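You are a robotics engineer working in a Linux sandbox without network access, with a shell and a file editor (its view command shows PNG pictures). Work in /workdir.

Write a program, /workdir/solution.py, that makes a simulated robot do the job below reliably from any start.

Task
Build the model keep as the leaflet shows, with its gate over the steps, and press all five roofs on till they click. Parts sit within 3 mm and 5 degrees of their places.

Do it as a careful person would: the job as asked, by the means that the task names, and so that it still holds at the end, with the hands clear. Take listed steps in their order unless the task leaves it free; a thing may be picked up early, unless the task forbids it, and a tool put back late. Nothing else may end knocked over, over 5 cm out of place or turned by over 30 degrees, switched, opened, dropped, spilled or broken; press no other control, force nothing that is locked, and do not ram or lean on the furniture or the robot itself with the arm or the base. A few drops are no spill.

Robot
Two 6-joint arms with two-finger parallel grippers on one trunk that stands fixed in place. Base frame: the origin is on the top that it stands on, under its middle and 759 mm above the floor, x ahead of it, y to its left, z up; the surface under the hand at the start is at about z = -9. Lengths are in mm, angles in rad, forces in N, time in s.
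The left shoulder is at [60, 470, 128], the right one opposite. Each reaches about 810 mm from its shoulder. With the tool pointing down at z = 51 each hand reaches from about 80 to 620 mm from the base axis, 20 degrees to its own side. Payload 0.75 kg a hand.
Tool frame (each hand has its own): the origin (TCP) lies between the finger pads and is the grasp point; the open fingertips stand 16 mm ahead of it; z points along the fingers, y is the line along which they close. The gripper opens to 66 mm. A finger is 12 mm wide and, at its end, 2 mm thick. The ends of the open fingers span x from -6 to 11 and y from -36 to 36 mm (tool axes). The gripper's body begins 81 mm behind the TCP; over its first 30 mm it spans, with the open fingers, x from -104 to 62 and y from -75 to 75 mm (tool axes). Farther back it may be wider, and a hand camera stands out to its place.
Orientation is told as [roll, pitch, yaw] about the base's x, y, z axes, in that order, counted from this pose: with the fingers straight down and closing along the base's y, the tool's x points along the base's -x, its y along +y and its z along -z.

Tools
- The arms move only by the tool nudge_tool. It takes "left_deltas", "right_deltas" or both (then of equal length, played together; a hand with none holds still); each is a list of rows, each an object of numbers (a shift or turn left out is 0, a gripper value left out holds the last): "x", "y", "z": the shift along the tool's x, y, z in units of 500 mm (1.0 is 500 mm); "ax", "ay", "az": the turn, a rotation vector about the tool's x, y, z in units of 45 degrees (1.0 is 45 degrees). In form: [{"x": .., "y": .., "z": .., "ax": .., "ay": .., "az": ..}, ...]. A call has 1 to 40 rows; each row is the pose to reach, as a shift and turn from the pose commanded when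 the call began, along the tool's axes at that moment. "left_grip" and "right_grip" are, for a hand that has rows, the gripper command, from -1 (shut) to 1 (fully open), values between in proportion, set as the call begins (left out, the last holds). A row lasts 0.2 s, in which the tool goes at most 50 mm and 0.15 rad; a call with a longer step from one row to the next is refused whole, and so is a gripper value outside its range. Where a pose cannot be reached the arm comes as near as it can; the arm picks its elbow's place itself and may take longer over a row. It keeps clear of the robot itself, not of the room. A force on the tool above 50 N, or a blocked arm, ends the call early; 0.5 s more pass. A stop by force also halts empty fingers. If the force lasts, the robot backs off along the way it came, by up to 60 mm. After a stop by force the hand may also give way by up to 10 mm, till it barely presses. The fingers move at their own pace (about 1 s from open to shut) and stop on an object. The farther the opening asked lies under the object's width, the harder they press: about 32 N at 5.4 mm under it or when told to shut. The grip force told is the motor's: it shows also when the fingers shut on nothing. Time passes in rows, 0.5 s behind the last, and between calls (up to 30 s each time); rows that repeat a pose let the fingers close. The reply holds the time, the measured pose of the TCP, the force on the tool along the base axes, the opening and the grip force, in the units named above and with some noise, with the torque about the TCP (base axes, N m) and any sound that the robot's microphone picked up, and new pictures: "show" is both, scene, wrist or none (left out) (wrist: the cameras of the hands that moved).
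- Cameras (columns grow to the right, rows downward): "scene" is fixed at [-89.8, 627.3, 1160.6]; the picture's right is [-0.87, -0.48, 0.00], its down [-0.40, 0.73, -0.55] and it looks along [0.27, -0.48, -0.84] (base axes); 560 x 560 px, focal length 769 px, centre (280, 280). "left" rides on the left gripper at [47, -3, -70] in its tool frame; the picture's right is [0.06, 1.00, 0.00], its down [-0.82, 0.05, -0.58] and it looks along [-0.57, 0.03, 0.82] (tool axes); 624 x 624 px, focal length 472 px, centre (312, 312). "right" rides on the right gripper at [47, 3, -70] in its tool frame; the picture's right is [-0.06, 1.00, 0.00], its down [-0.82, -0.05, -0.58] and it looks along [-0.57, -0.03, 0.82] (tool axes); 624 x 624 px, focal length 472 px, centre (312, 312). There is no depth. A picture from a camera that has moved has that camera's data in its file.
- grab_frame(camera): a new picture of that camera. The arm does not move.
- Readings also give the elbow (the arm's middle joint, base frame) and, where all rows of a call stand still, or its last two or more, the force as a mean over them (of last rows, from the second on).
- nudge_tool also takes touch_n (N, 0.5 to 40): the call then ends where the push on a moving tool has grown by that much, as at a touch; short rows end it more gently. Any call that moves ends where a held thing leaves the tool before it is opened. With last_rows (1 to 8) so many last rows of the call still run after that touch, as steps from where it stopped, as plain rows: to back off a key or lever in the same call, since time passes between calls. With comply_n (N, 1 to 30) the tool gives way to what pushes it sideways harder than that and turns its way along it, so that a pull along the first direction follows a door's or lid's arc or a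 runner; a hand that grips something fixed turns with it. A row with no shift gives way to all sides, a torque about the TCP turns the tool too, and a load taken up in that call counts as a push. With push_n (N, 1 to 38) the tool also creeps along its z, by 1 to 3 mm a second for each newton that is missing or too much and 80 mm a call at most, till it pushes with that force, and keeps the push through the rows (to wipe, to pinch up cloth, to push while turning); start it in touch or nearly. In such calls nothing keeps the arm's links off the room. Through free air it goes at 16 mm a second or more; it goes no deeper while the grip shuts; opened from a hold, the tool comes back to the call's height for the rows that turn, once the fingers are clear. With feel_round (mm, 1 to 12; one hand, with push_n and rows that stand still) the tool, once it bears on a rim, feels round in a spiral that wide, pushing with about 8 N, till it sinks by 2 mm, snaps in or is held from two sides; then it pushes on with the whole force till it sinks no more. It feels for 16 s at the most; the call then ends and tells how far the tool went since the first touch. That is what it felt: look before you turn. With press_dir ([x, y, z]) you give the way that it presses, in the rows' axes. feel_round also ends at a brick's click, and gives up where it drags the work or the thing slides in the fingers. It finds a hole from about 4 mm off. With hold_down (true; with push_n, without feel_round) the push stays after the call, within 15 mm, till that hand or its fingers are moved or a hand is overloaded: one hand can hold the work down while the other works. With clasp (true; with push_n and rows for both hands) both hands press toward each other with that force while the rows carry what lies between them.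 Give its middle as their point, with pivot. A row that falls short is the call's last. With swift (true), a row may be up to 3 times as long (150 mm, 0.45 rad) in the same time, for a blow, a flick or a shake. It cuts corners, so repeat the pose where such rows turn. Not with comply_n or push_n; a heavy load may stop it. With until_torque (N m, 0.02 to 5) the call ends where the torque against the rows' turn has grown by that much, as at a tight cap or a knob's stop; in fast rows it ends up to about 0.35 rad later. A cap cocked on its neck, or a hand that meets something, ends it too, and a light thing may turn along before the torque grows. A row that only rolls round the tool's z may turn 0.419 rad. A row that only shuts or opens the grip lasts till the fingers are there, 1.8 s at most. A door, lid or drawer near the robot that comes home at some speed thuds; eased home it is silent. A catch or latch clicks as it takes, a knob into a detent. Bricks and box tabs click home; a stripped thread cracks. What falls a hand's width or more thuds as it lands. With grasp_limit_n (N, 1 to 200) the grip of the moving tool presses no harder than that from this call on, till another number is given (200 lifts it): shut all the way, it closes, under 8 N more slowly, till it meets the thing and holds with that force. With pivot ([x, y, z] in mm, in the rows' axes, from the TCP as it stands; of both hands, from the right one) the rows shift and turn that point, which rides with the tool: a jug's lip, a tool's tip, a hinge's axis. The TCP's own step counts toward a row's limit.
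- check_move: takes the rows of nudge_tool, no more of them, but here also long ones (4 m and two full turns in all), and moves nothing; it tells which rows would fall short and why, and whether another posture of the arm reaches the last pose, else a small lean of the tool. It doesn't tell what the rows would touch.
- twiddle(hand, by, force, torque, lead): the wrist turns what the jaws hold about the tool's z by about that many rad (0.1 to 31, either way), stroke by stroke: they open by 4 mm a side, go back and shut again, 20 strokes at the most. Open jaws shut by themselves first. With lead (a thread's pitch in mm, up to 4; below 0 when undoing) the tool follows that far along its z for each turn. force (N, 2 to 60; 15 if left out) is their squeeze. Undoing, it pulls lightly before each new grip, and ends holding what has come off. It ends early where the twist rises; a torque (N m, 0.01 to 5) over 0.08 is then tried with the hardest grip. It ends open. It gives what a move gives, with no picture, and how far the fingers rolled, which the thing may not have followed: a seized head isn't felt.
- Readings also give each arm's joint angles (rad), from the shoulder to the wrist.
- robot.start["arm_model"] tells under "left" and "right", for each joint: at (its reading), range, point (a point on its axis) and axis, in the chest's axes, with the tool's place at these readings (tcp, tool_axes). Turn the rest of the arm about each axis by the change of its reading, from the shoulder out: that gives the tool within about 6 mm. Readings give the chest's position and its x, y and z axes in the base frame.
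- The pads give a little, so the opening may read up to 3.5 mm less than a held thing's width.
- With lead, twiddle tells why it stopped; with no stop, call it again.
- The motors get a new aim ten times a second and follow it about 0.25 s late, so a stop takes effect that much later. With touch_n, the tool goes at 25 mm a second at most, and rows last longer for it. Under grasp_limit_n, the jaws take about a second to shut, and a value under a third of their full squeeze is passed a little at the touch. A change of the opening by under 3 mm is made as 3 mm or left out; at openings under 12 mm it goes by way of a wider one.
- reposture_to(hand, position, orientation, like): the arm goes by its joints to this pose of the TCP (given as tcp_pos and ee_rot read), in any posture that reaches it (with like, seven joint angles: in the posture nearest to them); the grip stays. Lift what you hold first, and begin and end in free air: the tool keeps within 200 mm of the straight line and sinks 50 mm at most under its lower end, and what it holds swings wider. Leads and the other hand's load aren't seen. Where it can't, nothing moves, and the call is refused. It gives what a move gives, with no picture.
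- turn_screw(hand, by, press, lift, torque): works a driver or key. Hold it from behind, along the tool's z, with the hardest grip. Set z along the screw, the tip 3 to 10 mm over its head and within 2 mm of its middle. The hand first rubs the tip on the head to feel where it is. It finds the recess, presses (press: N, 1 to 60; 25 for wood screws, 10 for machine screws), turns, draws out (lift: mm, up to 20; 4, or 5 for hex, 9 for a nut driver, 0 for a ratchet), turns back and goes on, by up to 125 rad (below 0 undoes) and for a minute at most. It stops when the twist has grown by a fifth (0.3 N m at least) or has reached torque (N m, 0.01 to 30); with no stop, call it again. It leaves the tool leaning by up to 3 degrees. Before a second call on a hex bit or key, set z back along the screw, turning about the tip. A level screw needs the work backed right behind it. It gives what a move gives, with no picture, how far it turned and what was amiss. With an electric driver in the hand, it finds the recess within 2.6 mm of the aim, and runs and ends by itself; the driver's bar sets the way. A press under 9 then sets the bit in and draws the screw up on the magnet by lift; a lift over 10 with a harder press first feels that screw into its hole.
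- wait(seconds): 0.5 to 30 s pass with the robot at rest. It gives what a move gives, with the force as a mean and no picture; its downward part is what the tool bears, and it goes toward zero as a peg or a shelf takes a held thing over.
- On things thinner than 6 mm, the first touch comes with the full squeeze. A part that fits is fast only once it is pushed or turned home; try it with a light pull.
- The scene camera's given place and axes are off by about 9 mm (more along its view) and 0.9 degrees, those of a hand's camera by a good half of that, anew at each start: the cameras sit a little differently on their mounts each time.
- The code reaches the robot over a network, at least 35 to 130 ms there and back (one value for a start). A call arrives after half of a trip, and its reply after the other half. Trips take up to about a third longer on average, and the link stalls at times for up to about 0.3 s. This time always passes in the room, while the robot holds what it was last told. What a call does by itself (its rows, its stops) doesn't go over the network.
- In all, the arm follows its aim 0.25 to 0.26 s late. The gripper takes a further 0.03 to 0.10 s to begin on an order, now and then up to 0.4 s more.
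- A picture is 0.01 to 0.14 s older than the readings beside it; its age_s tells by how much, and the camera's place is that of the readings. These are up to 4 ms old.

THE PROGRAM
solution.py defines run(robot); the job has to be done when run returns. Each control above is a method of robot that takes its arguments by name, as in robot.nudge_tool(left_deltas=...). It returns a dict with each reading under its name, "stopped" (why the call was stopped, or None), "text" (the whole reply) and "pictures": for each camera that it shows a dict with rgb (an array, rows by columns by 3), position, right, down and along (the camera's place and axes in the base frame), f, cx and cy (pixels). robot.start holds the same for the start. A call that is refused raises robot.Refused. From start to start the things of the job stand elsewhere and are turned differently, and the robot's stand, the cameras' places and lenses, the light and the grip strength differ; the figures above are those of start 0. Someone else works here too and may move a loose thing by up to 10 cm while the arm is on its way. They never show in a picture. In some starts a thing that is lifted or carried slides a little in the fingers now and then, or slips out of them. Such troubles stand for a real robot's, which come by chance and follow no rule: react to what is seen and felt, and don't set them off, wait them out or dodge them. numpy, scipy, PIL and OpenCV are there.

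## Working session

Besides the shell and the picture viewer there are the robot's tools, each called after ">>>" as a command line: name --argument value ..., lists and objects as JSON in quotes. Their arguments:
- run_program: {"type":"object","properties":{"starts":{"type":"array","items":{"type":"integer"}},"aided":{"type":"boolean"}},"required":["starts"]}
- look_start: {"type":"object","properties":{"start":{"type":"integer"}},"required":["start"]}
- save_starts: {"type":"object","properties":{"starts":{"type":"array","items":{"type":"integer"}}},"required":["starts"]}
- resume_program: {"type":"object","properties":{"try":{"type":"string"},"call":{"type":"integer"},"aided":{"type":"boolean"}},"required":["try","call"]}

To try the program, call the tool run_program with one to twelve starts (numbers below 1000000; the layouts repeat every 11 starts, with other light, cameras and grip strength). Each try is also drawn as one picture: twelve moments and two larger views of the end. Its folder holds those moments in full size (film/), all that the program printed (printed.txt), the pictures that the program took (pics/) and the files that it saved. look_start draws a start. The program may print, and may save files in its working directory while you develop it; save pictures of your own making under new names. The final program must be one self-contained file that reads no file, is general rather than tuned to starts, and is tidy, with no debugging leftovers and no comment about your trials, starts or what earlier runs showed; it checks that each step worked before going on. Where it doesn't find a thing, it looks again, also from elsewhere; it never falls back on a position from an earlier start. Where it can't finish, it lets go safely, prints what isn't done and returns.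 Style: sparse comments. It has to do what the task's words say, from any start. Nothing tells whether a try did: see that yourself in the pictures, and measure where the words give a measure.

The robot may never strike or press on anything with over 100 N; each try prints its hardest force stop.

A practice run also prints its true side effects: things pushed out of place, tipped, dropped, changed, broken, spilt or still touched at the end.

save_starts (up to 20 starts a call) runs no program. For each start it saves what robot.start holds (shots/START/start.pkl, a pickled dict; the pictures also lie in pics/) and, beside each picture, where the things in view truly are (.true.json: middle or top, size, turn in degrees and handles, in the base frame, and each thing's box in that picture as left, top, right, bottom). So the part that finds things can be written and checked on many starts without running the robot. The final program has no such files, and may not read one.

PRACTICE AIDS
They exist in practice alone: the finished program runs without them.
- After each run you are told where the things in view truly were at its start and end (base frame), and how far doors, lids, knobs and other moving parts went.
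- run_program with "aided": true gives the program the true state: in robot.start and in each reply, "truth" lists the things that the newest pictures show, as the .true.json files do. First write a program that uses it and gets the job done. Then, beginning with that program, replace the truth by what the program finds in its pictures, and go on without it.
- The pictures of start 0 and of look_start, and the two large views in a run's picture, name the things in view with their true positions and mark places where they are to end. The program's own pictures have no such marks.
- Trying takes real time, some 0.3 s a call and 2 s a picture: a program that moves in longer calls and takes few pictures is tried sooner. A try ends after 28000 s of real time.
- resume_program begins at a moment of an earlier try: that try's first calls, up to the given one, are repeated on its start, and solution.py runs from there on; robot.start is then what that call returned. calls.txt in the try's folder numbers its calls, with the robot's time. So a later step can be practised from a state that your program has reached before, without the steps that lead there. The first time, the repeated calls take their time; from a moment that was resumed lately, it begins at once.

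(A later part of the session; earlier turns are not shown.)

View /workdir/pics/a.png

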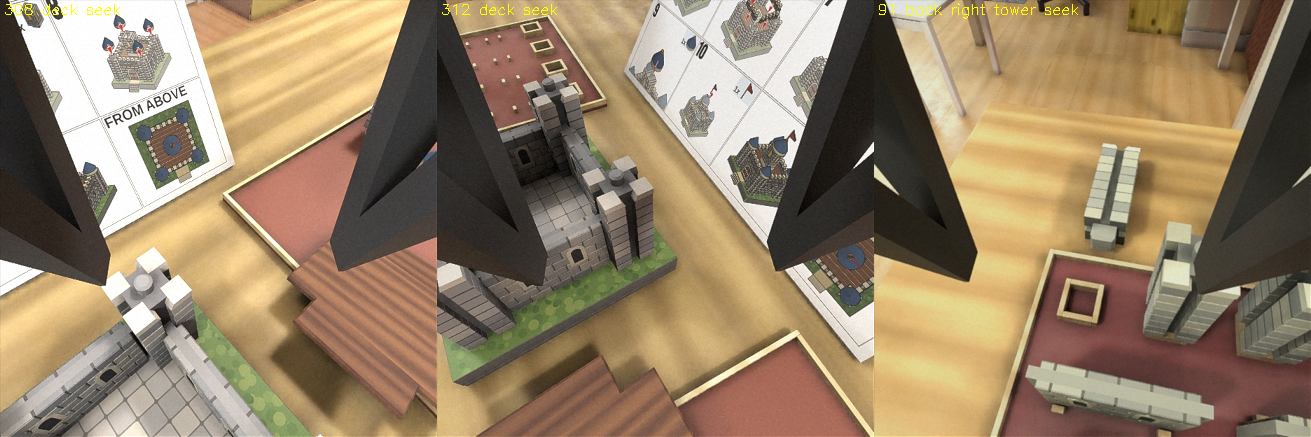

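```bash
cd /workdir && wc -l src/*.py && cat mk.sh && cat src/a_head.py src/b_shape.py src/c_kit.py
```

```text
    94 src/a_head.py
   205 src/b_shape.py
   334 src/c_kit.py
   388 src/d_vision.py
   219 src/e_arm.py
   116 src/f_cal.py
   274 src/g_room.py
   252 src/h_plan.py
   299 src/i_job.py
  2181 total
cd /workdir; cat src/*.py dev/hook.py $@ > solution.py; python3 -m py_compile solution.py
"""Builds the model keep with two arms.

The arms calibrate themselves on the keep's base. Every part is found, and measured in the
hand, by fitting the edges of its solid model to the hand cameras' pictures. Model sizes are
in kit units (a base 180 wide); the kit's scale is measured at each start.
"""
import heapq
import itertools
from dataclasses import dataclass, field, replace
from functools import cached_property

import cv2
import numpy as np
from scipy.optimize import least_squares
from scipy.spatial import ConvexHull
from scipy.spatial.transform import Rotation

DEG = np.pi / 180
QUARTER = np.pi / 2
UP = np.array([0.0, 0.0, 1.0])


class Trouble(Exception):
    """A step did not work out."""


# ---------------------------------------------------------------- poses

def shift(x=0.0, y=0.0, z=0.0):
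    T = np.eye(4)
    T[:3, 3] = x, y, z
    return T


def turn(axis, angle):
    T = np.eye(4)
    i, j = (axis + 1) % 3, (axis + 2) % 3
    T[i, i] = T[j, j] = np.cos(angle)
    T[j, i] = np.sin(angle)
    T[i, j] = -T[j, i]
    return T


def turn_x(angle):
    return turn(0, angle)


def turn_y(angle):
    return turn(1, angle)


def turn_z(angle):
    return turn(2, angle)


def twist(v):
    """The pose given by a rotation vector and a shift."""
    T = shift(*v[3:])
    T[:3, :3] = cv2.Rodrigues(np.array(v[:3], float))[0]
    return T


def untwist(T):
    return np.r_[Rotation.from_matrix(T[:3, :3]).as_rotvec(), T[:3, 3]]


def inv(T):
    U = np.eye(4)
    U[:3, :3] = T[:3, :3].T
    U[:3, 3] = -T[:3, 3] @ T[:3, :3]
    return U


def carry(T, points):
    return np.asarray(points, float) @ T[:3, :3].T + T[:3, 3]


def unit(v):
    return v / (np.linalg.norm(v, axis=-1, keepdims=True) + 1e-12)


def yaw_of(T):
    return np.arctan2(T[1, 0] - T[0, 1], T[0, 0] + T[1, 1])


def wrap(angle, period=2 * np.pi):
    return (angle + period / 2) % period - period / 2


def spread(tilt=0.0, yaw=0.0, side=0.0, height=0.0):
    """How unsure a pose is, from degrees and millimetres along its own axes."""
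    return np.r_[np.broadcast_to(tilt, 2) * DEG, yaw * DEG, np.broadcast_to(side, 2), height]


# ---------------------------------------------------------------- solid models

STEP, GROOVE = 0, 1
TINTS = BLUE, STONE, RUDDY = (-2.0, -0.12), (-0.16, 0.17), (0.13, 3.0)  # log(red / green), against the courtyard's


class Shape:
    """Convex solids, and the edges by which a camera recognises them."""

    def __init__(self, pitch=2.5):
        self.pitch = pitch
        self.frame = np.eye(4)
        self.marks = np.zeros((0, 10))  # point, tangent, brighter side (or zeros), kind
        self.spots = np.zeros((0, 5))  # point, range of tint
        self.hulls, self.planes, self.rounds = [], [], []

    def sides(self, count=4):
        """Repeats what is added in the loop round the upright axis."""
        outer = self.frame
        for k in range(count):
            self.frame = outer @ turn_z(2 * np.pi * k / count)
            yield k
        self.frame = outer

    def mirrored(self, *axes):
        outer = self.frame
        for signs in itertools.product((1, -1), repeat=len(axes)):
            flip = np.ones(4)
            flip[list(axes)] = signs
            self.frame = outer @ np.diag(flip)
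            yield signs
        self.frame = outer

    def mark(self, points, tangents, bright, kind):
        R = self.frame[:3, :3]
        rows = np.zeros((len(points), 10))
        rows[:, :3] = carry(self.frame, points)
        rows[:, 3:6] = unit(tangents) @ R.T
        rows[:, 6:9] = np.asarray(bright, float) @ R.T
        rows[:, 9] = kind
        self.marks = np.vstack([self.marks, rows])

    def edge(self, a, b, bright=(0, 0, 0), kind=STEP, pitch=None):
        a, b = np.array(a, float), np.array(b, float)
        count = max(1, round(np.linalg.norm(b - a) / (pitch or self.pitch)))
        at = (np.arange(count) + 0.6) / (count + 0.2)
        self.mark(a + at[:, None] * (b - a), b - a, bright, kind)

    def ring(self, radius, z, bright=0):
        count = max(12, round(2 * np.pi * radius / self.pitch))
        a = np.arange(count) * 2 * np.pi / count
        out = np.c_[np.cos(a), np.sin(a), 0 * a]
        self.mark(out * radius + UP * z, np.cross(UP, out), out * bright, STEP)

    def arch(self, x, y, radius, sill, spring, bright=0):
        for sign in (1, -1):
            self.edge((x, y + sign * radius, sill), (x, y + sign * radius, spring), (0, sign * bright, 0), pitch=2)
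        a = np.linspace(0.15, np.pi - 0.15, int(3 + 1.2 * radius))
        out = np.c_[0 * a, np.cos(a), np.sin(a)]
        self.mark([x, y, spring] + radius * out, np.cross([1, 0, 0], out), out * bright, STEP)

    def paint(self, tint, xs, ys, zs):
        points = carry(self.frame, list(itertools.product(xs, ys, zs)))
        self.spots = np.vstack([self.spots, np.c_[points, np.tile(tint, (len(points), 1))]])

    def solid(self, points):
        points = carry(self.frame, points)
        self.hulls.append(points)
        self.planes.append(np.unique(ConvexHull(points).equations.round(5), axis=0))

    def box(self, xs, ys, zs):
        self.solid(list(itertools.product(xs, ys, zs)))

    def taper(self, *levels):
        """A solid through rectangles, each given by its half sizes and its height."""
        self.solid([(i * x, j * y, z) for x, y, z in levels for i in (1, -1) for j in (1, -1)])

    def round(self, r0, z0, r1, z1):
        a = np.arange(16) * np.pi / 8
        self.solid([(r * np.cos(t), r * np.sin(t), z) for r, z in ((r0, z0), (r1, z1)) for t in a])
        self.rounds.append((r0, z0, r1, z1))

    def marks_from(self, eye):
        """The fixed edges, with the outlines of the round pieces as seen from the eye."""
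        outline = Shape(self.pitch)
        for r0, z0, r1, z1 in self.rounds:
            cosine = (r0 + (r1 - r0) * (eye[2] - z0) / (z1 - z0)) / (np.hypot(*eye[:2]) + 1e-9)
            if abs(cosine) < 0.9:
                for sign in (1, -1):
                    t = np.arctan2(eye[1], eye[0]) + sign * np.arccos(cosine)
                    out = np.array([np.cos(t), np.sin(t), 0])
                    outline.edge(out * r0 + UP * z0, out * r1 + UP * z1)
        return np.vstack([self.marks, outline.marks])

    def spots_from(self, eye):
        """The spots of known colour on the faces that are turned to the eye."""
        return self.spots[(unit(eye - self.spots[:, :3]) * self.spot_normals).sum(1) > 0.25]

    @cached_property
    def spot_normals(self):
        def face(point):
            faces = [planes[np.argmax(planes @ point)] for planes in self.planes]
            return min(faces, key=lambda plane: abs(plane @ point))[:3]

        return np.reshape([face(np.r_[spot[:3], 1]) for spot in self.spots], (-1, 3))

    def blocks(self, eye, points, margin):
        """Which lines of sight from the eye to the points pass through a solid."""
        hidden = np.zeros(len(points), bool)
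        near = np.flatnonzero(pierces(self.bounds, eye, points, margin))
        if len(near):
            for planes in self.planes:
                hidden[near] |= pierces(planes, eye, points[near], margin)
        return hidden

    def gaps(self, points):
        """How far each point is from the solids; below 0 it is inside."""
        return np.min([(points @ planes[:, :3].T + planes[:, 3]).max(-1) for planes in self.planes], axis=0)

    def distance(self, points, limit):
        points = points[(points @ self.bounds[:, :3].T + self.bounds[:, 3]).max(1) < limit]
        return min(limit, self.gaps(points).min()) if len(points) else limit

    @cached_property
    def corners(self):
        return np.vstack(self.hulls)

    @cached_property
    def cores(self):
        return np.array([hull.mean(0) for hull in self.hulls])

    @cached_property
    def bounds(self):
        return np.c_[np.vstack([np.eye(3), -np.eye(3)]), np.r_[-self.corners.max(0), self.corners.min(0)]]

    def scatter(self, gap):
        """Points spread over the solids' faces, with their normals."""
        rows = []
        for hull in map(ConvexHull, self.hulls):
            for triangle, plane in zip(hull.points[hull.simplices], hull.equations):
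                n = int(2 * np.ptp(triangle, axis=0).max() / gap) + 1
                points = np.array([(i, j, n - i - j) for i in range(n + 1) for j in range(n + 1 - i)]) @ triangle / n
                rows.append(np.c_[points, np.tile(plane[:3], (len(points), 1))])
        rows = np.random.default_rng(0).permutation(np.vstack(rows))
        return rows[np.sort(np.unique(rows[:, :3] // gap, axis=0, return_index=True)[1])]

    @cached_property
    def cloud(self):
        return np.vstack([self.corners, self.scatter(4 * self.pitch)[:, :3]])

    @cached_property
    def skin(self):
        """Points on the outside, their normals, and the number of the nearest spot's tint."""
        rows = self.scatter(1.5 * self.pitch)
        for planes in self.planes:
            rows = rows[((rows[:, :3] + 0.3 * rows[:, 3:]) @ planes[:, :3].T + planes[:, 3]).max(1) > 0.1]
        nearest = np.linalg.norm(rows[:, None, :3] - self.spots[:, :3], axis=2).argmin(1)
        return rows[:, :3], rows[:, 3:], np.array([TINTS.index(tuple(spot[3:])) for spot in self.spots])[nearest]


def pierces(planes, eye, points, margin):
    start = planes[:, :3] @ eye + planes[:, 3] - margin
    slope = (points - eye) @ planes[:, :3].T + 1e-12
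    at = -start / slope
    enter = np.where(slope < 0, at, 0).max(1)
    leave = np.where(slope > 0, at, 1).min(1)
    return enter < leave


class Body:
    """A frame that rides on a parent frame, with or without a shape."""

    def __init__(self, name, shape=None, local=None, parent=None, scale=1.0):
        self.name, self.shape, self.parent, self.scale = name, shape, parent, scale
        self.local = np.eye(4) if local is None else local

    @property
    def pose(self):
        return self.local if self.parent is None else self.parent.pose @ self.local

    @property
    def at(self):
        return self.pose[:3, 3]

    def chain(self):
        return [self] + (self.parent.chain() if self.parent else [])

    def put(self, pose, parent=None):
        self.parent = parent
        self.local = pose if parent is None else inv(parent.pose) @ pose

    @property
    def corners(self):
        return self.outside(self.shape.corners)

    def distance(self, points, limit):
        return self.shape.distance(self.inside(points), limit / self.scale) * self.scale

    def inside(self, points):
        return carry(inv(self.pose), points) / self.scale

    def outside(self, points):
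        return carry(self.pose, np.asarray(points, float) * self.scale)


# ---------------------------------------------------------------- the kit

SOCKET_AT = 58.75
BASE_HEIGHT, TRAY_DEPTH = 20.7, 16.7  # the table and the trays' floors, below the base's top
TOWER_HEIGHT, TOWER_PEG = 83.7, 14.0
WALL_HEIGHT, DECK_HEIGHT, COLLAR_HEIGHT = 55.0, 5.2, 18.4
BEACON_HEIGHT, BEACON_PEG = 55.2, 11.3
STUD_HEIGHT, FERRULE_HEIGHT, FLAG_DEPTH = 7.6, 38.1, 21.5


def finger_shape(side):
    s = Shape(1.5)
    s.frame = np.diag([1.0, side, 1, 1])
    far, near, outer = (-1.6, -0.1, 15.9), (8.2, 0, 16.1), (8.2, 1.65, 16.1)
    s.edge(far, near, (0, -1, 0), pitch=0.8)
    s.edge(far, (-19.8, 5.0, -34.1), (0, -1, 0))
    s.edge(outer, (16.1, 19.7, -23.9), (1, 0, 0))
    s.solid([far, near, outer, (-1.6, 1.65, 15.9)] + list(itertools.product((-27.0, 22.1), (7.1, 33.3), [-54])))
    s.box((-27, 23), (12, 40), (-81, -42))
    return s


def palm_shape():
    s = Shape(4.0)
    s.box((-35, 35), (-75, 75), (-115, -81))
    s.box((-104, -35), (-28, 28), (-150, -81))
    s.box((38, 62), (-16, 16), (-100, -62))
    s.box((-40, 40), (-40, 40), (-230, -115))
    return s


def forearm_shape():
    s = Shape(8.0)
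    s.taper((40, 40, -330), (40, 40, 25))
    return s


def trunk_shape():
    s = Shape()
    s.round(40, 0, 40, 900)
    return s


def plinth_shape():
    s = Shape()
    s.taper((85, 85, 0), (85, 85, 90))
    return s


def leaflet_shape():
    s = Shape()
    s.solid([(x, y, z) for x, z in ((0, 0), (160, 280), (300, 0)) for y in (-280, 280)])
    return s


def tray_shape():
    s = Shape(6.0)
    rim, top = 3.85, 5.6
    for k in s.sides():
        face, corner = (128.55, 138.1) if k % 2 else (138.1, 128.55)
        s.box((face - rim, face), (-corner, corner), (TRAY_DEPTH - BASE_HEIGHT, top))
        s.edge((face, -corner, top), (face, corner, top))
        s.edge((face - rim, rim - corner, top), (face - rim, corner - rim, top), (1, 0, 0))
    return s


def base_shape():
    s = Shape(3.5)
    s.taper((90, 90, -BASE_HEIGHT), (90, 90, 0))
    s.paint(STONE, (-36, -7, 22), (-36, -7, 22), [0])
    for k in s.sides():
        for _ in s.mirrored(1):
            s.edge((90, 22 if k == 2 else 0, 0), (90, 90, 0))
            for sign in (1, -1):
                x = SOCKET_AT + sign * 9.85
                s.edge((x, SOCKET_AT - 9, 0), (x, SOCKET_AT + 9, 0), (sign, 0, 0), pitch=2)
        for i, j in itertools.product(range(-3, 4), range(4)):
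            s.edge((14.38 * i, 14.38 * j + 3, 0), (14.38 * i, 14.38 * j + 11, 0), kind=GROOVE)
    for _ in s.mirrored(1):
        s.edge((-89, 20.4, 0), (-61, 20.4, 0), (0, -1, 0))
    s.box((-107, -90), (-19, 19), (-BASE_HEIGHT, -15))
    return s


def add_stud(s, z):
    top, shoulder = z + STUD_HEIGHT, z + STUD_HEIGHT - 1.45
    s.round(4.69, z, 4.69, shoulder)
    s.ring(4.69, shoulder)
    s.ring(3.26, top)


def add_peg(s, half, length):
    end, shoulder = half - 1.9, 2.7 - length
    s.taper((half, half, 0), (half, half, shoulder), (end, end, -length))
    for _ in s.sides():
        s.edge((half, half, -1), (half, half, shoulder))
        s.edge((half, -half, shoulder), (half, half, shoulder))


def tower_shape():
    s = Shape(2.0)
    top, cap = TOWER_HEIGHT, TOWER_HEIGHT - 5
    s.taper((11.38, 11.38, 0), (11.38, 11.38, top))
    for _ in s.mirrored(0, 1):
        s.solid([(x, y, z) for gap, z in ((3.6, 0), (3.6, cap), (5.4, top)) for x in (gap, 17.05) for y in (gap, 16.5)])
        s.edge((17.05, 16.5, 1), (17.05, 16.5, cap - 1), pitch=3)
        s.paint(STONE, [11], [11], [top])
    for k in s.sides():
        face, corner = (16.5, 17.05) if k % 2 else (17.05, 16.5)
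        s.edge((11.38, -4, top), (11.38, 4, top))
        s.paint(STONE, [face], (-10, 10), (15, 45, 65))
        for _ in s.mirrored(1):
            s.edge((17.06, 5.4, top), (17.06, 17.06, top))
            s.edge((5.4, 5.4, top), (5.4, 17.06, top))
            s.edge((17.06, 3.2, cap), (17.06, 17.06, cap), (0, 0, 1), pitch=3)
            s.edge((face, 3.65, 1), (face, 3.65, cap), (0, 1, 0), pitch=5)
            s.edge((face, 3.65, 0.4), (face, corner, 0.4))
            for course in range(1, 8):
                s.edge((face, 5, 9.83 * course), (face, 15, 9.83 * course), kind=GROOVE, pitch=10)
    add_peg(s, 9.55, TOWER_PEG)
    add_stud(s, top)
    return s


def panel_shape(half, height):
    """Masonry with a tongue at each end."""
    s = Shape(2.5)
    top = height - 0.55
    s.taper((half, 40.55, 0.5), (half, 40.55, top))
    s.taper((2.1, 45.2, 0), (2.91, 46.54, 3.3), (2.91, 46.54, height))
    for _ in s.mirrored(0, 1):
        s.edge((half, 0, top), (half, 40.55, top))
        s.edge((half, 0, 0.5), (half, 40.55, 0.5))
        s.edge((half, 40.55, 1), (half, 40.55, top), pitch=3.5)
        s.edge((2.91, 40.55, top), (half, 40.55, top), pitch=1.4)
        s.edge((2.91, 41, height), (2.91, 46.54, height), pitch=1.8)
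        s.edge((0, 46.54, height), (2.91, 46.54, height), pitch=0.9)
        s.edge((2.91, 46.54, 3.3), (2.91, 46.54, height))
    return s


def wall_shape():
    s = panel_shape(6.43, WALL_HEIGHT)
    s.paint(STONE, [0], (-30, -10, 10, 30), [WALL_HEIGHT])
    for _ in s.mirrored(0, 1):
        s.arch(6.97, 18, 3.72, 25.5, 38.5, 1)
        s.edge((6.97, 14.3, 25.5), (6.97, 21.7, 25.5), (0, 0, -1), pitch=1.5)
        s.paint(STONE, [6.43], [6], (12, 20, 28))
    return s


def gate_shape():
    s = panel_shape(6.43, WALL_HEIGHT)
    s.paint(STONE, [0], (-30, -10, 10, 30), [WALL_HEIGHT])
    s.taper((7.4, 20, 0.5), (7.4, 20, 30), (7.4, 8, 43))
    for _ in s.mirrored(0):
        s.arch(7.6, 0, 15.2, 1, 23, 1)
        s.paint(RUDDY, [7.6], (-6, 6), (12, 20, 28))
    return s


def battlement_shape():
    s = panel_shape(5.5, 12.3)
    for k in range(-2, 3):
        s.frame = shift(y=17.08 * k)
        s.taper((5.64, 5.17, 11.7), (5.64, 5.17, 20.7))
        s.paint(STONE, [0], [0], [20.7])
        for _ in s.mirrored(0):
            s.edge((5.64, -4.7, 20.7), (5.64, 4.7, 20.7), (-1, 0, 0))
            s.paint(STONE, [5.64], [0], (6, 16))
        for _ in s.mirrored(1):
            s.edge((-5.1, 5.17, 20.7), (5.1, 5.17, 20.7), (0, -1, 0))
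        for _ in s.mirrored(0, 1):
            s.edge((5.64, 5.17, 12.8), (5.64, 5.17, 20.2))
    return s


def deck_shape():
    s = Shape(3.0)
    floor, top = DECK_HEIGHT, COLLAR_HEIGHT
    for x, y in ((65.84, 41.05), (41.05, 65.84)):
        s.taper((x - 1.7, y - 1.7, 0), (x, y, 1.7), (x, y, floor))
    for _ in s.sides():
        s.box((12.8, 20.95), (-20.95, 20.95), (floor, top))
        s.edge((20.95, -20.95, top), (20.95, 20.95, top), (-1, 0, 0), pitch=2)
        s.edge((12.8, -12.8, top), (12.8, 12.8, top), (1, 0, 0), pitch=1.5)
        s.edge((20.95, -20.95, floor), (20.95, 20.95, floor))
        s.edge((20.95, 20.95, floor), (20.95, 20.95, top))
        s.paint(STONE, [17], (-8, 8), [top])
        s.paint(RUDDY, [48], (-20, 20), [floor])
        for z in (1.7, floor):
            s.edge((65.84, -41.05, z), (65.84, 41.05, z))
            for _ in s.mirrored(1):
                s.edge((41.05, 41.05, z), (65.84, 41.05, z))
    return s


def beacon_shape():
    s = Shape(2.0)
    top = BEACON_HEIGHT - 0.6
    s.taper((20.73, 20.56, 0.5), (20.73, 20.56, top))
    for k in s.sides():
        face, corner = (20.56, 20.73) if k % 2 else (20.73, 20.56)
        s.edge((face, -corner, top), (face, corner, top))
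        s.edge((face, -corner, 0.5), (face, corner, 0.5))
        s.edge((face, corner, 0.5), (face, corner, top), pitch=3)
        s.arch(21.3, 0, 4.79, 23.7, 39.7)
        s.edge((21.3, -4.79, 23.7), (21.3, 4.79, 23.7))
        s.paint(STONE, [face], (-13, 13), (12, 40))
        s.paint(STONE, [12], [12], [top])
    add_peg(s, 12.5, BEACON_PEG)
    add_stud(s, BEACON_HEIGHT)
    return s


def roof_shape(radius=19.9, tip=0.75, height=36.2):
    s = Shape(2.0)
    s.round(radius, 0, radius, 9.55)
    s.round(radius, 9.55, tip, height)
    s.ring(radius, 0)
    s.ring(radius, 9.55)
    for _ in s.sides(8):
        s.paint(BLUE, [0.7 * radius + 0.3 * tip], [0], [0.7 * 9.55 + 0.3 * height])
        s.paint(STONE, [0.7 * radius], [0], [0])
    return s


def small_roof_shape():
    s = roof_shape()
    s.ring(0.75, 36.2)
    return s


def big_roof_shape():
    s = roof_shape(26.6, 6.95, 34.4)
    s.round(6.45, 34.4, 6.45, FERRULE_HEIGHT)
    s.ring(6.45, FERRULE_HEIGHT)
    s.ring(6.45, 34.4)
    s.ring(4.39, FERRULE_HEIGHT, 1)
    return s


def flag_shape():
    s = Shape(1.5)
    s.round(2.33, 2, 2.33, 58.5)
    s.taper((1, 1, 0), (1, 1, 60))
    pennant = [(-2.5, 57.7), (-28.6, 50.2), (-28.6, 45.5), (-2.5, 38.1)]
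    s.solid([(x, y, z) for x in (-1.48, 1.48) for y, z in pennant])
    s.paint(RUDDY, [0], [-15.5], [54.1])
    for _ in s.mirrored(0):
        s.paint(RUDDY, [1.48], (-8, -14, -20), [48])
        for a, b in zip(pennant, pennant[1:]):
            s.edge((1.48, *a), (1.48, *b))
    return s


def flag_stand_shape():
    s = Shape(1.5)
    s.round(10.4, -1.3, 10.4, 21.5)
    s.ring(10.4, -1.3)
    s.ring(10.4, 21.5, -1)
    return s


@dataclass(eq=False)
class Kind:
    """A sort of part.

    turns: in how many yaws it is the same (0 if round). rests: its poses on a level top, upright first.
    pinches: (point, the hand's frame, width) at which it is held. rescues: further ones for when it has fallen.
    skew: by how many degrees the fingers may meet its faces askew.
    """
    name: str
    count: int
    shape: Shape
    turns: int
    pinches: list
    rescues: list = field(default_factory=list)
    rests: tuple = (shift(),)
    skew: float = 6

    @property
    def twins(self):
        return [turn_z(yaw) for yaw in np.linspace(0, 2 * np.pi, self.turns or 24, endpoint=False)]


def all_round(heights, width, count):
    return [((0, 0, z), turn_z(2 * np.pi * k / count), width) for z in heights for k in range(count)]


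def by_faces(spots, width):
    return [((0, y, z), turn_z(sign * QUARTER), width) for y, z in spots for sign in (1, -1)]


def by_edges(places, height):
    return [((0, y, height / 2), turn_x(sign * QUARTER), height) for y in places for sign in (1, -1)]


TOWER = Kind('corner tower', 4, tower_shape(), 4, all_round((46, 57, 68), 34.1, 4), all_round((32, 18), 34.1, 4),
             (shift(z=TOWER_PEG),), skew=26)
WALL = Kind('window wall', 3, wall_shape(), 2, by_faces([(0, 30), (0, 41), (17, 41), (-17, 41)], 13.3),
            by_edges((0, 15, -15, 30, -30), WALL_HEIGHT))
GATE = Kind('gate wall', 1, gate_shape(), 2, by_faces([(0, 30), (0, 40)], 17.2) + by_faces([(24, 44), (-24, 44)], 13.3),
            WALL.rescues)
BATTLEMENT = Kind('battlement', 4, battlement_shape(), 2, by_faces([(0, 7), (17, 7), (-17, 7)], 11.3),
                  by_edges((0, 17, -17, 34, -34), 20.7), skew=12)
DECK = Kind('plank deck', 1, deck_shape(), 2, all_round([10.5], 41.9, 4))
BEACON = Kind('beacon tower', 1, beacon_shape(), 4, all_round((27, 40), 41.7, 4), all_round([13], 41.3, 4),
              (shift(z=BEACON_PEG),), skew=20)
ROOF = Kind('small roof', 4, small_roof_shape(), 0, all_round([5], 39.8, 24))
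BIG_ROOF = Kind('big roof', 1, big_roof_shape(), 0, all_round([5], 53.2, 24))
FLAG = Kind('flag', 1, flag_shape(), 1, by_faces([(0, 36), (0, 48)], 4.7), all_round((22, 12), 4.7, 2),
            (shift(z=1.3), shift(z=2.4) @ turn_y(QUARTER), shift(z=2.4) @ turn_y(-QUARTER)))
FLAG_STAND = flag_stand_shape()
KINDS = TOWER, WALL, GATE, BATTLEMENT, DECK, BEACON, BIG_ROOF, ROOF, FLAG


class Part(Body):
    def __init__(self, kind, pose, scale):
        super().__init__(kind.name, kind.shape, pose, None, scale)
        self.kind = kind

    @property
    def upright(self):
        return self.pose[2, 2] > np.cos(8 * DEG)

    def holders(self):
        return [Body('flag stand', FLAG_STAND, None, self, self.scale)] if self.kind is FLAG and self.upright else []

    def doubt(self):
        tilt, height = (2 if self.kind is FLAG else 0.4, 0.7) if self.upright else (2, 2)
        return spread(tilt, 2 if self.kind.turns else 0, 2, height)
```

```bash
cd /workdir && cat src/i_job.py
```

```text
# ---------------------------------------------------------------- building

STIFFNESS = np.array([150, 230, 230, 110, 110, 50]) * 1e3  # of the joints, N mm per rad


class Builder(Planner):
    """Handles the parts: one hand works while the other watches."""

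    def __init__(self, robot):
        super().__init__(robot)
        self.places = leaflet_steps(self.base)
        self.unheard = []

    def watch(self, transfer, place, before=False):
        """Has the other hand look at the place, across the working hand's view and from a new spot."""
        hand, start, end = transfer.hand.other, transfer.start @ transfer.tool, transfer.end @ transfer.tool
        point = np.r_[(transfer.end[:2, 3] + self.base.at[:2]) / 2, transfer.end[2, 3] + place.entry + 15]
        poses = [start, shift(z=70) @ start] if before else [transfer.hand.pose]
        poses += [end, shift(z=place.entry + 45) @ end]
        bodies = self.obstacles() + [body for pose in poses for body in transfer.hand.solids(pose)]

        def cost(option):
            distance, yaw, lean = option
            along = np.cos(-hand.sign * yaw * DEG - np.arctan2(end[1, 0], end[0, 0])) ** 2
            used = sum(abs(yaw - other) < 25 for other in self.vantages)
            return distance / 100 + abs(yaw - 80) / 120 + abs(lean - 25) / 60 + 1.2 * along + 2 * used

        for distance, yaw, lean in sorted(itertools.product((235, 265, 300, 340), range(20, 126, 15), (25, 35, 15, 5)), key=cost):
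            pose = gaze(point, -hand.sign * yaw * DEG, lean * DEG, distance, 0.1)
            if hand.room(pose) > 0.1 and self.is_clear(hand, pose, bodies, 35):
                self.travel(hand, pose, FULL_OPENING, make_way=before)
                return self.vantages.append(yaw)
        self.withdraw(hand)

    def measure_held(self, hand, views):
        part, start, best = hand.held, hand.pinch.pose, (0.55, None)
        yaw = 1 if part.kind.turns else 0.2
        for sunk in (None, 0, 8, 16, 24, 32, 40):
            hand.pinch.put(shift(z=-(sunk or 0)) @ start, hand.wrist)
            doubt = spread((1, 2.5), yaw, (1.5, 0.7), 1.5) if sunk is None else spread((2, 8), 2 * yaw, (4, 1), 4)
            fit = Fit(views, [part], {hand.pinch: doubt}, self.things, 24 if sunk is None else 60)
            if fit.likeness(part) > best[0]:
                best = fit.likeness(part) + 0.02, fit
            if best[0] > 0.8:
                break
        hand.pinch.put(start, hand.wrist)
        if not best[1]:
            raise Trouble(f'the {part.name} is not to be seen in the hand')
        best[1].redo()

    def aim_at(self, hand, place):
        """The hand's pose at which what it holds would sit in the place."""
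        views = self.look_at_keep()
        self.measure_held(hand, views)
        free = {hand.pinch: spread(0.7, 0.7, 0.7, 0.7), **{view.wrist: SLOP for view in views}}
        if place.host is not self.base:
            free[place.host] = spread(0.2, 0.5, 0.4, 0.2)
        Fit(views, [hand.held, self.base] + self.built, free, self.things, tries=2)
        return hand.as_read(place.nearest(hand.held.pose) @ inv(hand.held.pose) @ hand.wrist.pose)

    def find_again(self, transfer):
        """Brings the hand over the part and measures where it is now."""
        hand, part = transfer.hand, transfer.part
        for _ in range(3):
            transfer.start = part.pose
            poses = [shift(z=lift) @ transfer.stations()[0] for lift in (0, 15, 30, 50)]
            clear = [pose for pose in poses if self.is_clear(hand, pose, self.obstacles(part), 24)]
            self.travel(hand, clear[0] if clear else poses[-1], FULL_OPENING)
            views, free = [hand.look()], {part: part.doubt()}
            if transfer.after:
                views.append(hand.other.look())
                free = {hand.other.pinch: spread((2, 6), 2, 4, 4), hand.other.wrist: 3 * SLOP}
            if Fit(views, [part], free, self.things).likeness(part) < 0.6:
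                if not transfer.after:
                    self.lose(part)
                    raise Trouble(f'the {part.name} is not where it was')
                self.measure_held(hand.other, views)
            elif np.linalg.norm(((part.pose - transfer.start) @ transfer.tool)[:3, 3]) < 5:
                break
        transfer.start = part.pose

    def take(self, transfer):
        hand, part, tool = transfer.hand, transfer.part, transfer.tool
        self.find_again(transfer)
        away, near, grasp = transfer.stations()
        hand.move(near, stride=12, opening=transfer.opening)
        hand.step(grasp + (near - grasp) / 5)
        if not hand.settle(grasp):
            hand.grip(transfer.width + transfer.margin / 3)
            hand.settle(grasp)
        miss = untwist(shift(*-PAD) @ inv(hand.pose) @ grasp @ shift(*PAD))
        if np.linalg.norm(miss[3:]) < 4:
            hand.grip(0)
        if not -4.5 < hand.opening - transfer.width < (2 if part.upright else 4) + 16 * abs(transfer.skew):
            hand.grip(transfer.opening)
            hand.move(near, away, stride=10)
            self.leads += [part.at] * (not transfer.after)
            raise Trouble(f'the fingers missed the {part.name}')
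        hand.pinch.local = shift(*PAD) @ twist(miss * [0, 1, 0, 1, 0, 1])  # the pads square and centre it
        hand.load, hand.snapped = transfer, False
        part.parent, part.local = hand.pinch, shift(*-PAD) @ inv(tool)
        if transfer.after:
            hand.other.load = None
            hand.other.grip(transfer.after.parting)
            hand.other.move(hand.other.pose @ shift(z=-58), stride=10)
        else:
            hand.move(shift(z=32) @ grasp, stride=6)

    def lower(self, hand, goal, entry):
        """Lets the held part down into its place; returns how far above it the part has come to rest."""
        for height in entry + np.array([14, 9, 5.5, 4, 3.5, 3, 2.5]):
            if hand.step(shift(z=height) @ goal) < 1.2 and height < entry + 5:
                break
        while height > -3:
            before = (hand.pose - goal)[2, 3]
            height = max(min(height, before) - (10 if before > entry - 10 else 16), -4)
            hand.move(shift(z=height) @ goal, stride=3 if before > entry - 10 else 5)
            if (hand.pose - goal)[2, 3] > max(height + 4.5, 1.5):
                for wiggle in ((1.5, 0), (-1.5, 0), (0, 1.5), (0, -1.5)):
                    hand.move(shift(*self.base.pose[:2, :2] @ wiggle, height) @ goal)
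                    if (hand.pose - goal)[2, 3] < max(height + 4, 1.5):
                        break
                else:
                    break
        return (hand.pose - goal)[2, 3]

    def seat(self, transfer, place):
        hand = transfer.hand
        self.travel(hand, shift(z=place.entry + 22) @ transfer.end @ transfer.tool)
        if not self.vantages:
            self.watch(transfer, place)
        goal = self.aim_at(hand, place)
        if self.lower(hand, goal, place.entry) > (place.entry - 2 if place.clicks else 1.5):
            hand.move(shift(z=place.entry + 22) @ goal, stride=6)
            raise Trouble(f'the {transfer.part.name} does not go in')
        if place.clicks:
            self.press(hand, goal, 2)

    @staticmethod
    def press(hand, goal, give):
        """Pushes down harder and harder, till a click is heard or the hand has sunk by that much."""
        q = hand.joints(goal)
        for force in range(6, 61, 6):
            if hand.snapped or (goal - hand.pose)[2, 3] > give or hand.force[2] > 40:
                break
            hand.send([q - hand.sag(q) - force * hand.jacobian(q)[5] / STIFFNESS] * 2)
        hand.move(shift(z=-1) @ hand.pose)

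    def press_slopes(self, transfer):
        """Presses a roof home with the tips of the half open fingers, where they cannot slide past it."""
        hand, roof = transfer.hand, transfer.part
        goal = hand.as_read(shift(*roof.at - transfer.end[:3, 3] + UP * 18.5 * self.scale) @ transfer.end @ transfer.tool)
        hand.move(shift(z=20) @ goal, stride=8, opening=0.6 * transfer.width)
        hand.settle(shift(z=5) @ goal)
        hand.move(shift(z=-3) @ goal, stride=3)
        self.press(hand, shift(z=(hand.pose - goal)[2, 3]) @ goal, 7)
        hand.move(shift(z=35) @ goal, stride=8)

    def release(self, hand):
        transfer, part, hand.load = hand.load, hand.held, None
        part.put(part.pose)
        hand.grip(transfer.parting)
        hand.move(shift(z=part.corners[:, 2].max() - carry(hand.pose, PAD)[2] + 22) @ hand.pose, stride=10)

    def inspect(self, transfer, place):
        """Checks that the part that was let go sits in its place, and notes just how."""
        part = transfer.part
        for attempt in range(3):
            if attempt:
                self.watch(transfer, place)
            part.put(place.pose, place.host)
            views = self.look_at_keep()
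            fit = Fit(views, [part], {part: spread(1.5, 2 if part.kind.turns else 0, 1.2, 2)}, self.things)
            off = untwist(inv(place.pose) @ part.pose)
            seen = fit.likeness(part) > 0.58
            if seen and not place.entry:
                return
            if seen and np.linalg.norm(off[3:]) < 2.5 and np.linalg.norm(off[:3]) < 4 * DEG:
                return part.put(place.pose @ twist(off * [0, 0, 0.7, 0.5, 0.5, 0]), place.host)
            if place.clicks and transfer.hand.snapped:
                return part.put(place.pose, place.host)
        if not seen:
            self.lose(part)
        raise Trouble(f'the {part.name} does not sit right')

    def deliver(self, transfer, place):
        hand, part = transfer.hand, transfer.part
        for attempts_left in (3, 2, 1, 0):
            try:
                self.seat(transfer, place)
                break
            except Trouble:
                self.compose()
                if not (hand.held and attempts_left):
                    raise
                self.watch(transfer, place)
        self.release(hand)
        self.inspect(transfer, place)
        if place.entry:
            self.loose.remove(part)
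            self.built.append(part)
            place.part = part
        if place.clicks and not hand.snapped:
            self.unheard.append(place)
            for _ in range(3):
                self.press_slopes(transfer)
                if hand.snapped:
                    return self.unheard.remove(place)

    def carry_out(self, transfer, place):
        first, self.vantages = transfer.after, []
        self.tried.append(first or transfer)
        if first:
            self.withdraw(transfer.hand)
            self.take(first)
            self.travel(first.hand, first.end @ first.tool)
            self.take(transfer)
            self.withdraw(first.hand)
            for hand in self.hands:
                hand.reset(hand.pose)
        else:
            self.watch(transfer, place, before=True)
            self.take(transfer)
        self.deliver(transfer, place)

    def compose(self):
        """Takes note of a part that has slipped out, and regains control of an arm that was stopped."""
        for hand in self.hands:
            hand.call(hand.robot.wait, seconds=0.5)
            if hand.held and hand.opening < max(hand.load.width - 9, 1.2):
                self.lose(hand.held)
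                self.leads.append(hand.load.start[:3, 3])
                hand.load = None
            if hand.astray:
                if not hand.held:
                    hand.grip(hand.opening + 10)
                hand.move(within_reach(hand, shift(z=40) @ hand.pose), stride=10)
                hand.reset(hand.pose)

    def set_down(self, hand):
        """Puts what the hand holds back where it was found, or else in the middle of the keep."""
        part, origin = hand.held, hand.load.after or hand.load
        tool, spot = inv(part.pose) @ hand.wrist.pose, shift(*(origin.start @ origin.tool)[:2, 3], self.table)
        back = [spot @ twin @ part.kind.rests[0] for twin in ROOF.twins] if hand.load.after else [origin.start]
        for ends in [back] + [bench.poses() for bench in self.benches(part.kind)]:
            goal = min((end @ tool for end in ends), key=lambda pose: strain(hand, pose, 40))
            if self.clear_way(hand, shift(z=40) @ goal):
                self.travel(hand, shift(z=40) @ goal)
                self.lower(hand, goal, 10)
                self.release(hand)
                return self.lose(part)
        raise Trouble(f'there is nowhere to put the {part.name}')

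    def stand_back(self):
        self.compose()
        for hand in self.hands:
            if hand.held:
                self.set_down(hand)
        self.rest()

    def fill(self, place):
        troubles, upset, self.tried = [], False, []
        for _ in range(10):
            try:
                if upset:
                    self.stand_back()
                    self.seek()
                    upset = False
                if not place.part:
                    self.carry_out(*self.plan(place))
                if place.part:
                    return
            except Trouble as trouble:
                troubles, upset = troubles + [str(trouble)], True
                if troubles.count(str(trouble)) > (3 if self.tried else 1):
                    raise
        raise Trouble(f'the {place.name} cannot be fitted')

    def build(self):
        for hand in self.hands:
            hand.reset(rest_pose(hand))
        if not any(calibrate(self.hands, self.base) for _ in range(3)):
            raise Trouble('the base is not to be found')
        self.places = leaflet_steps(self.base)
        self.survey()
        for place in self.places:
            self.fill(place)


def run(robot):
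    builder = Builder(robot)
    for stage in (builder.build, builder.stand_back):
        try:
            stage()
        except Trouble as trouble:
            print(f'Stopped: {trouble}.')
    undone = [place.name for place in builder.places if not place.part]
    undone += [f'{place.name} (on, but no click was heard)' for place in builder.unheard]
    print('Not done: ' + ', '.join(undone) if undone else 'The keep is built.')
```

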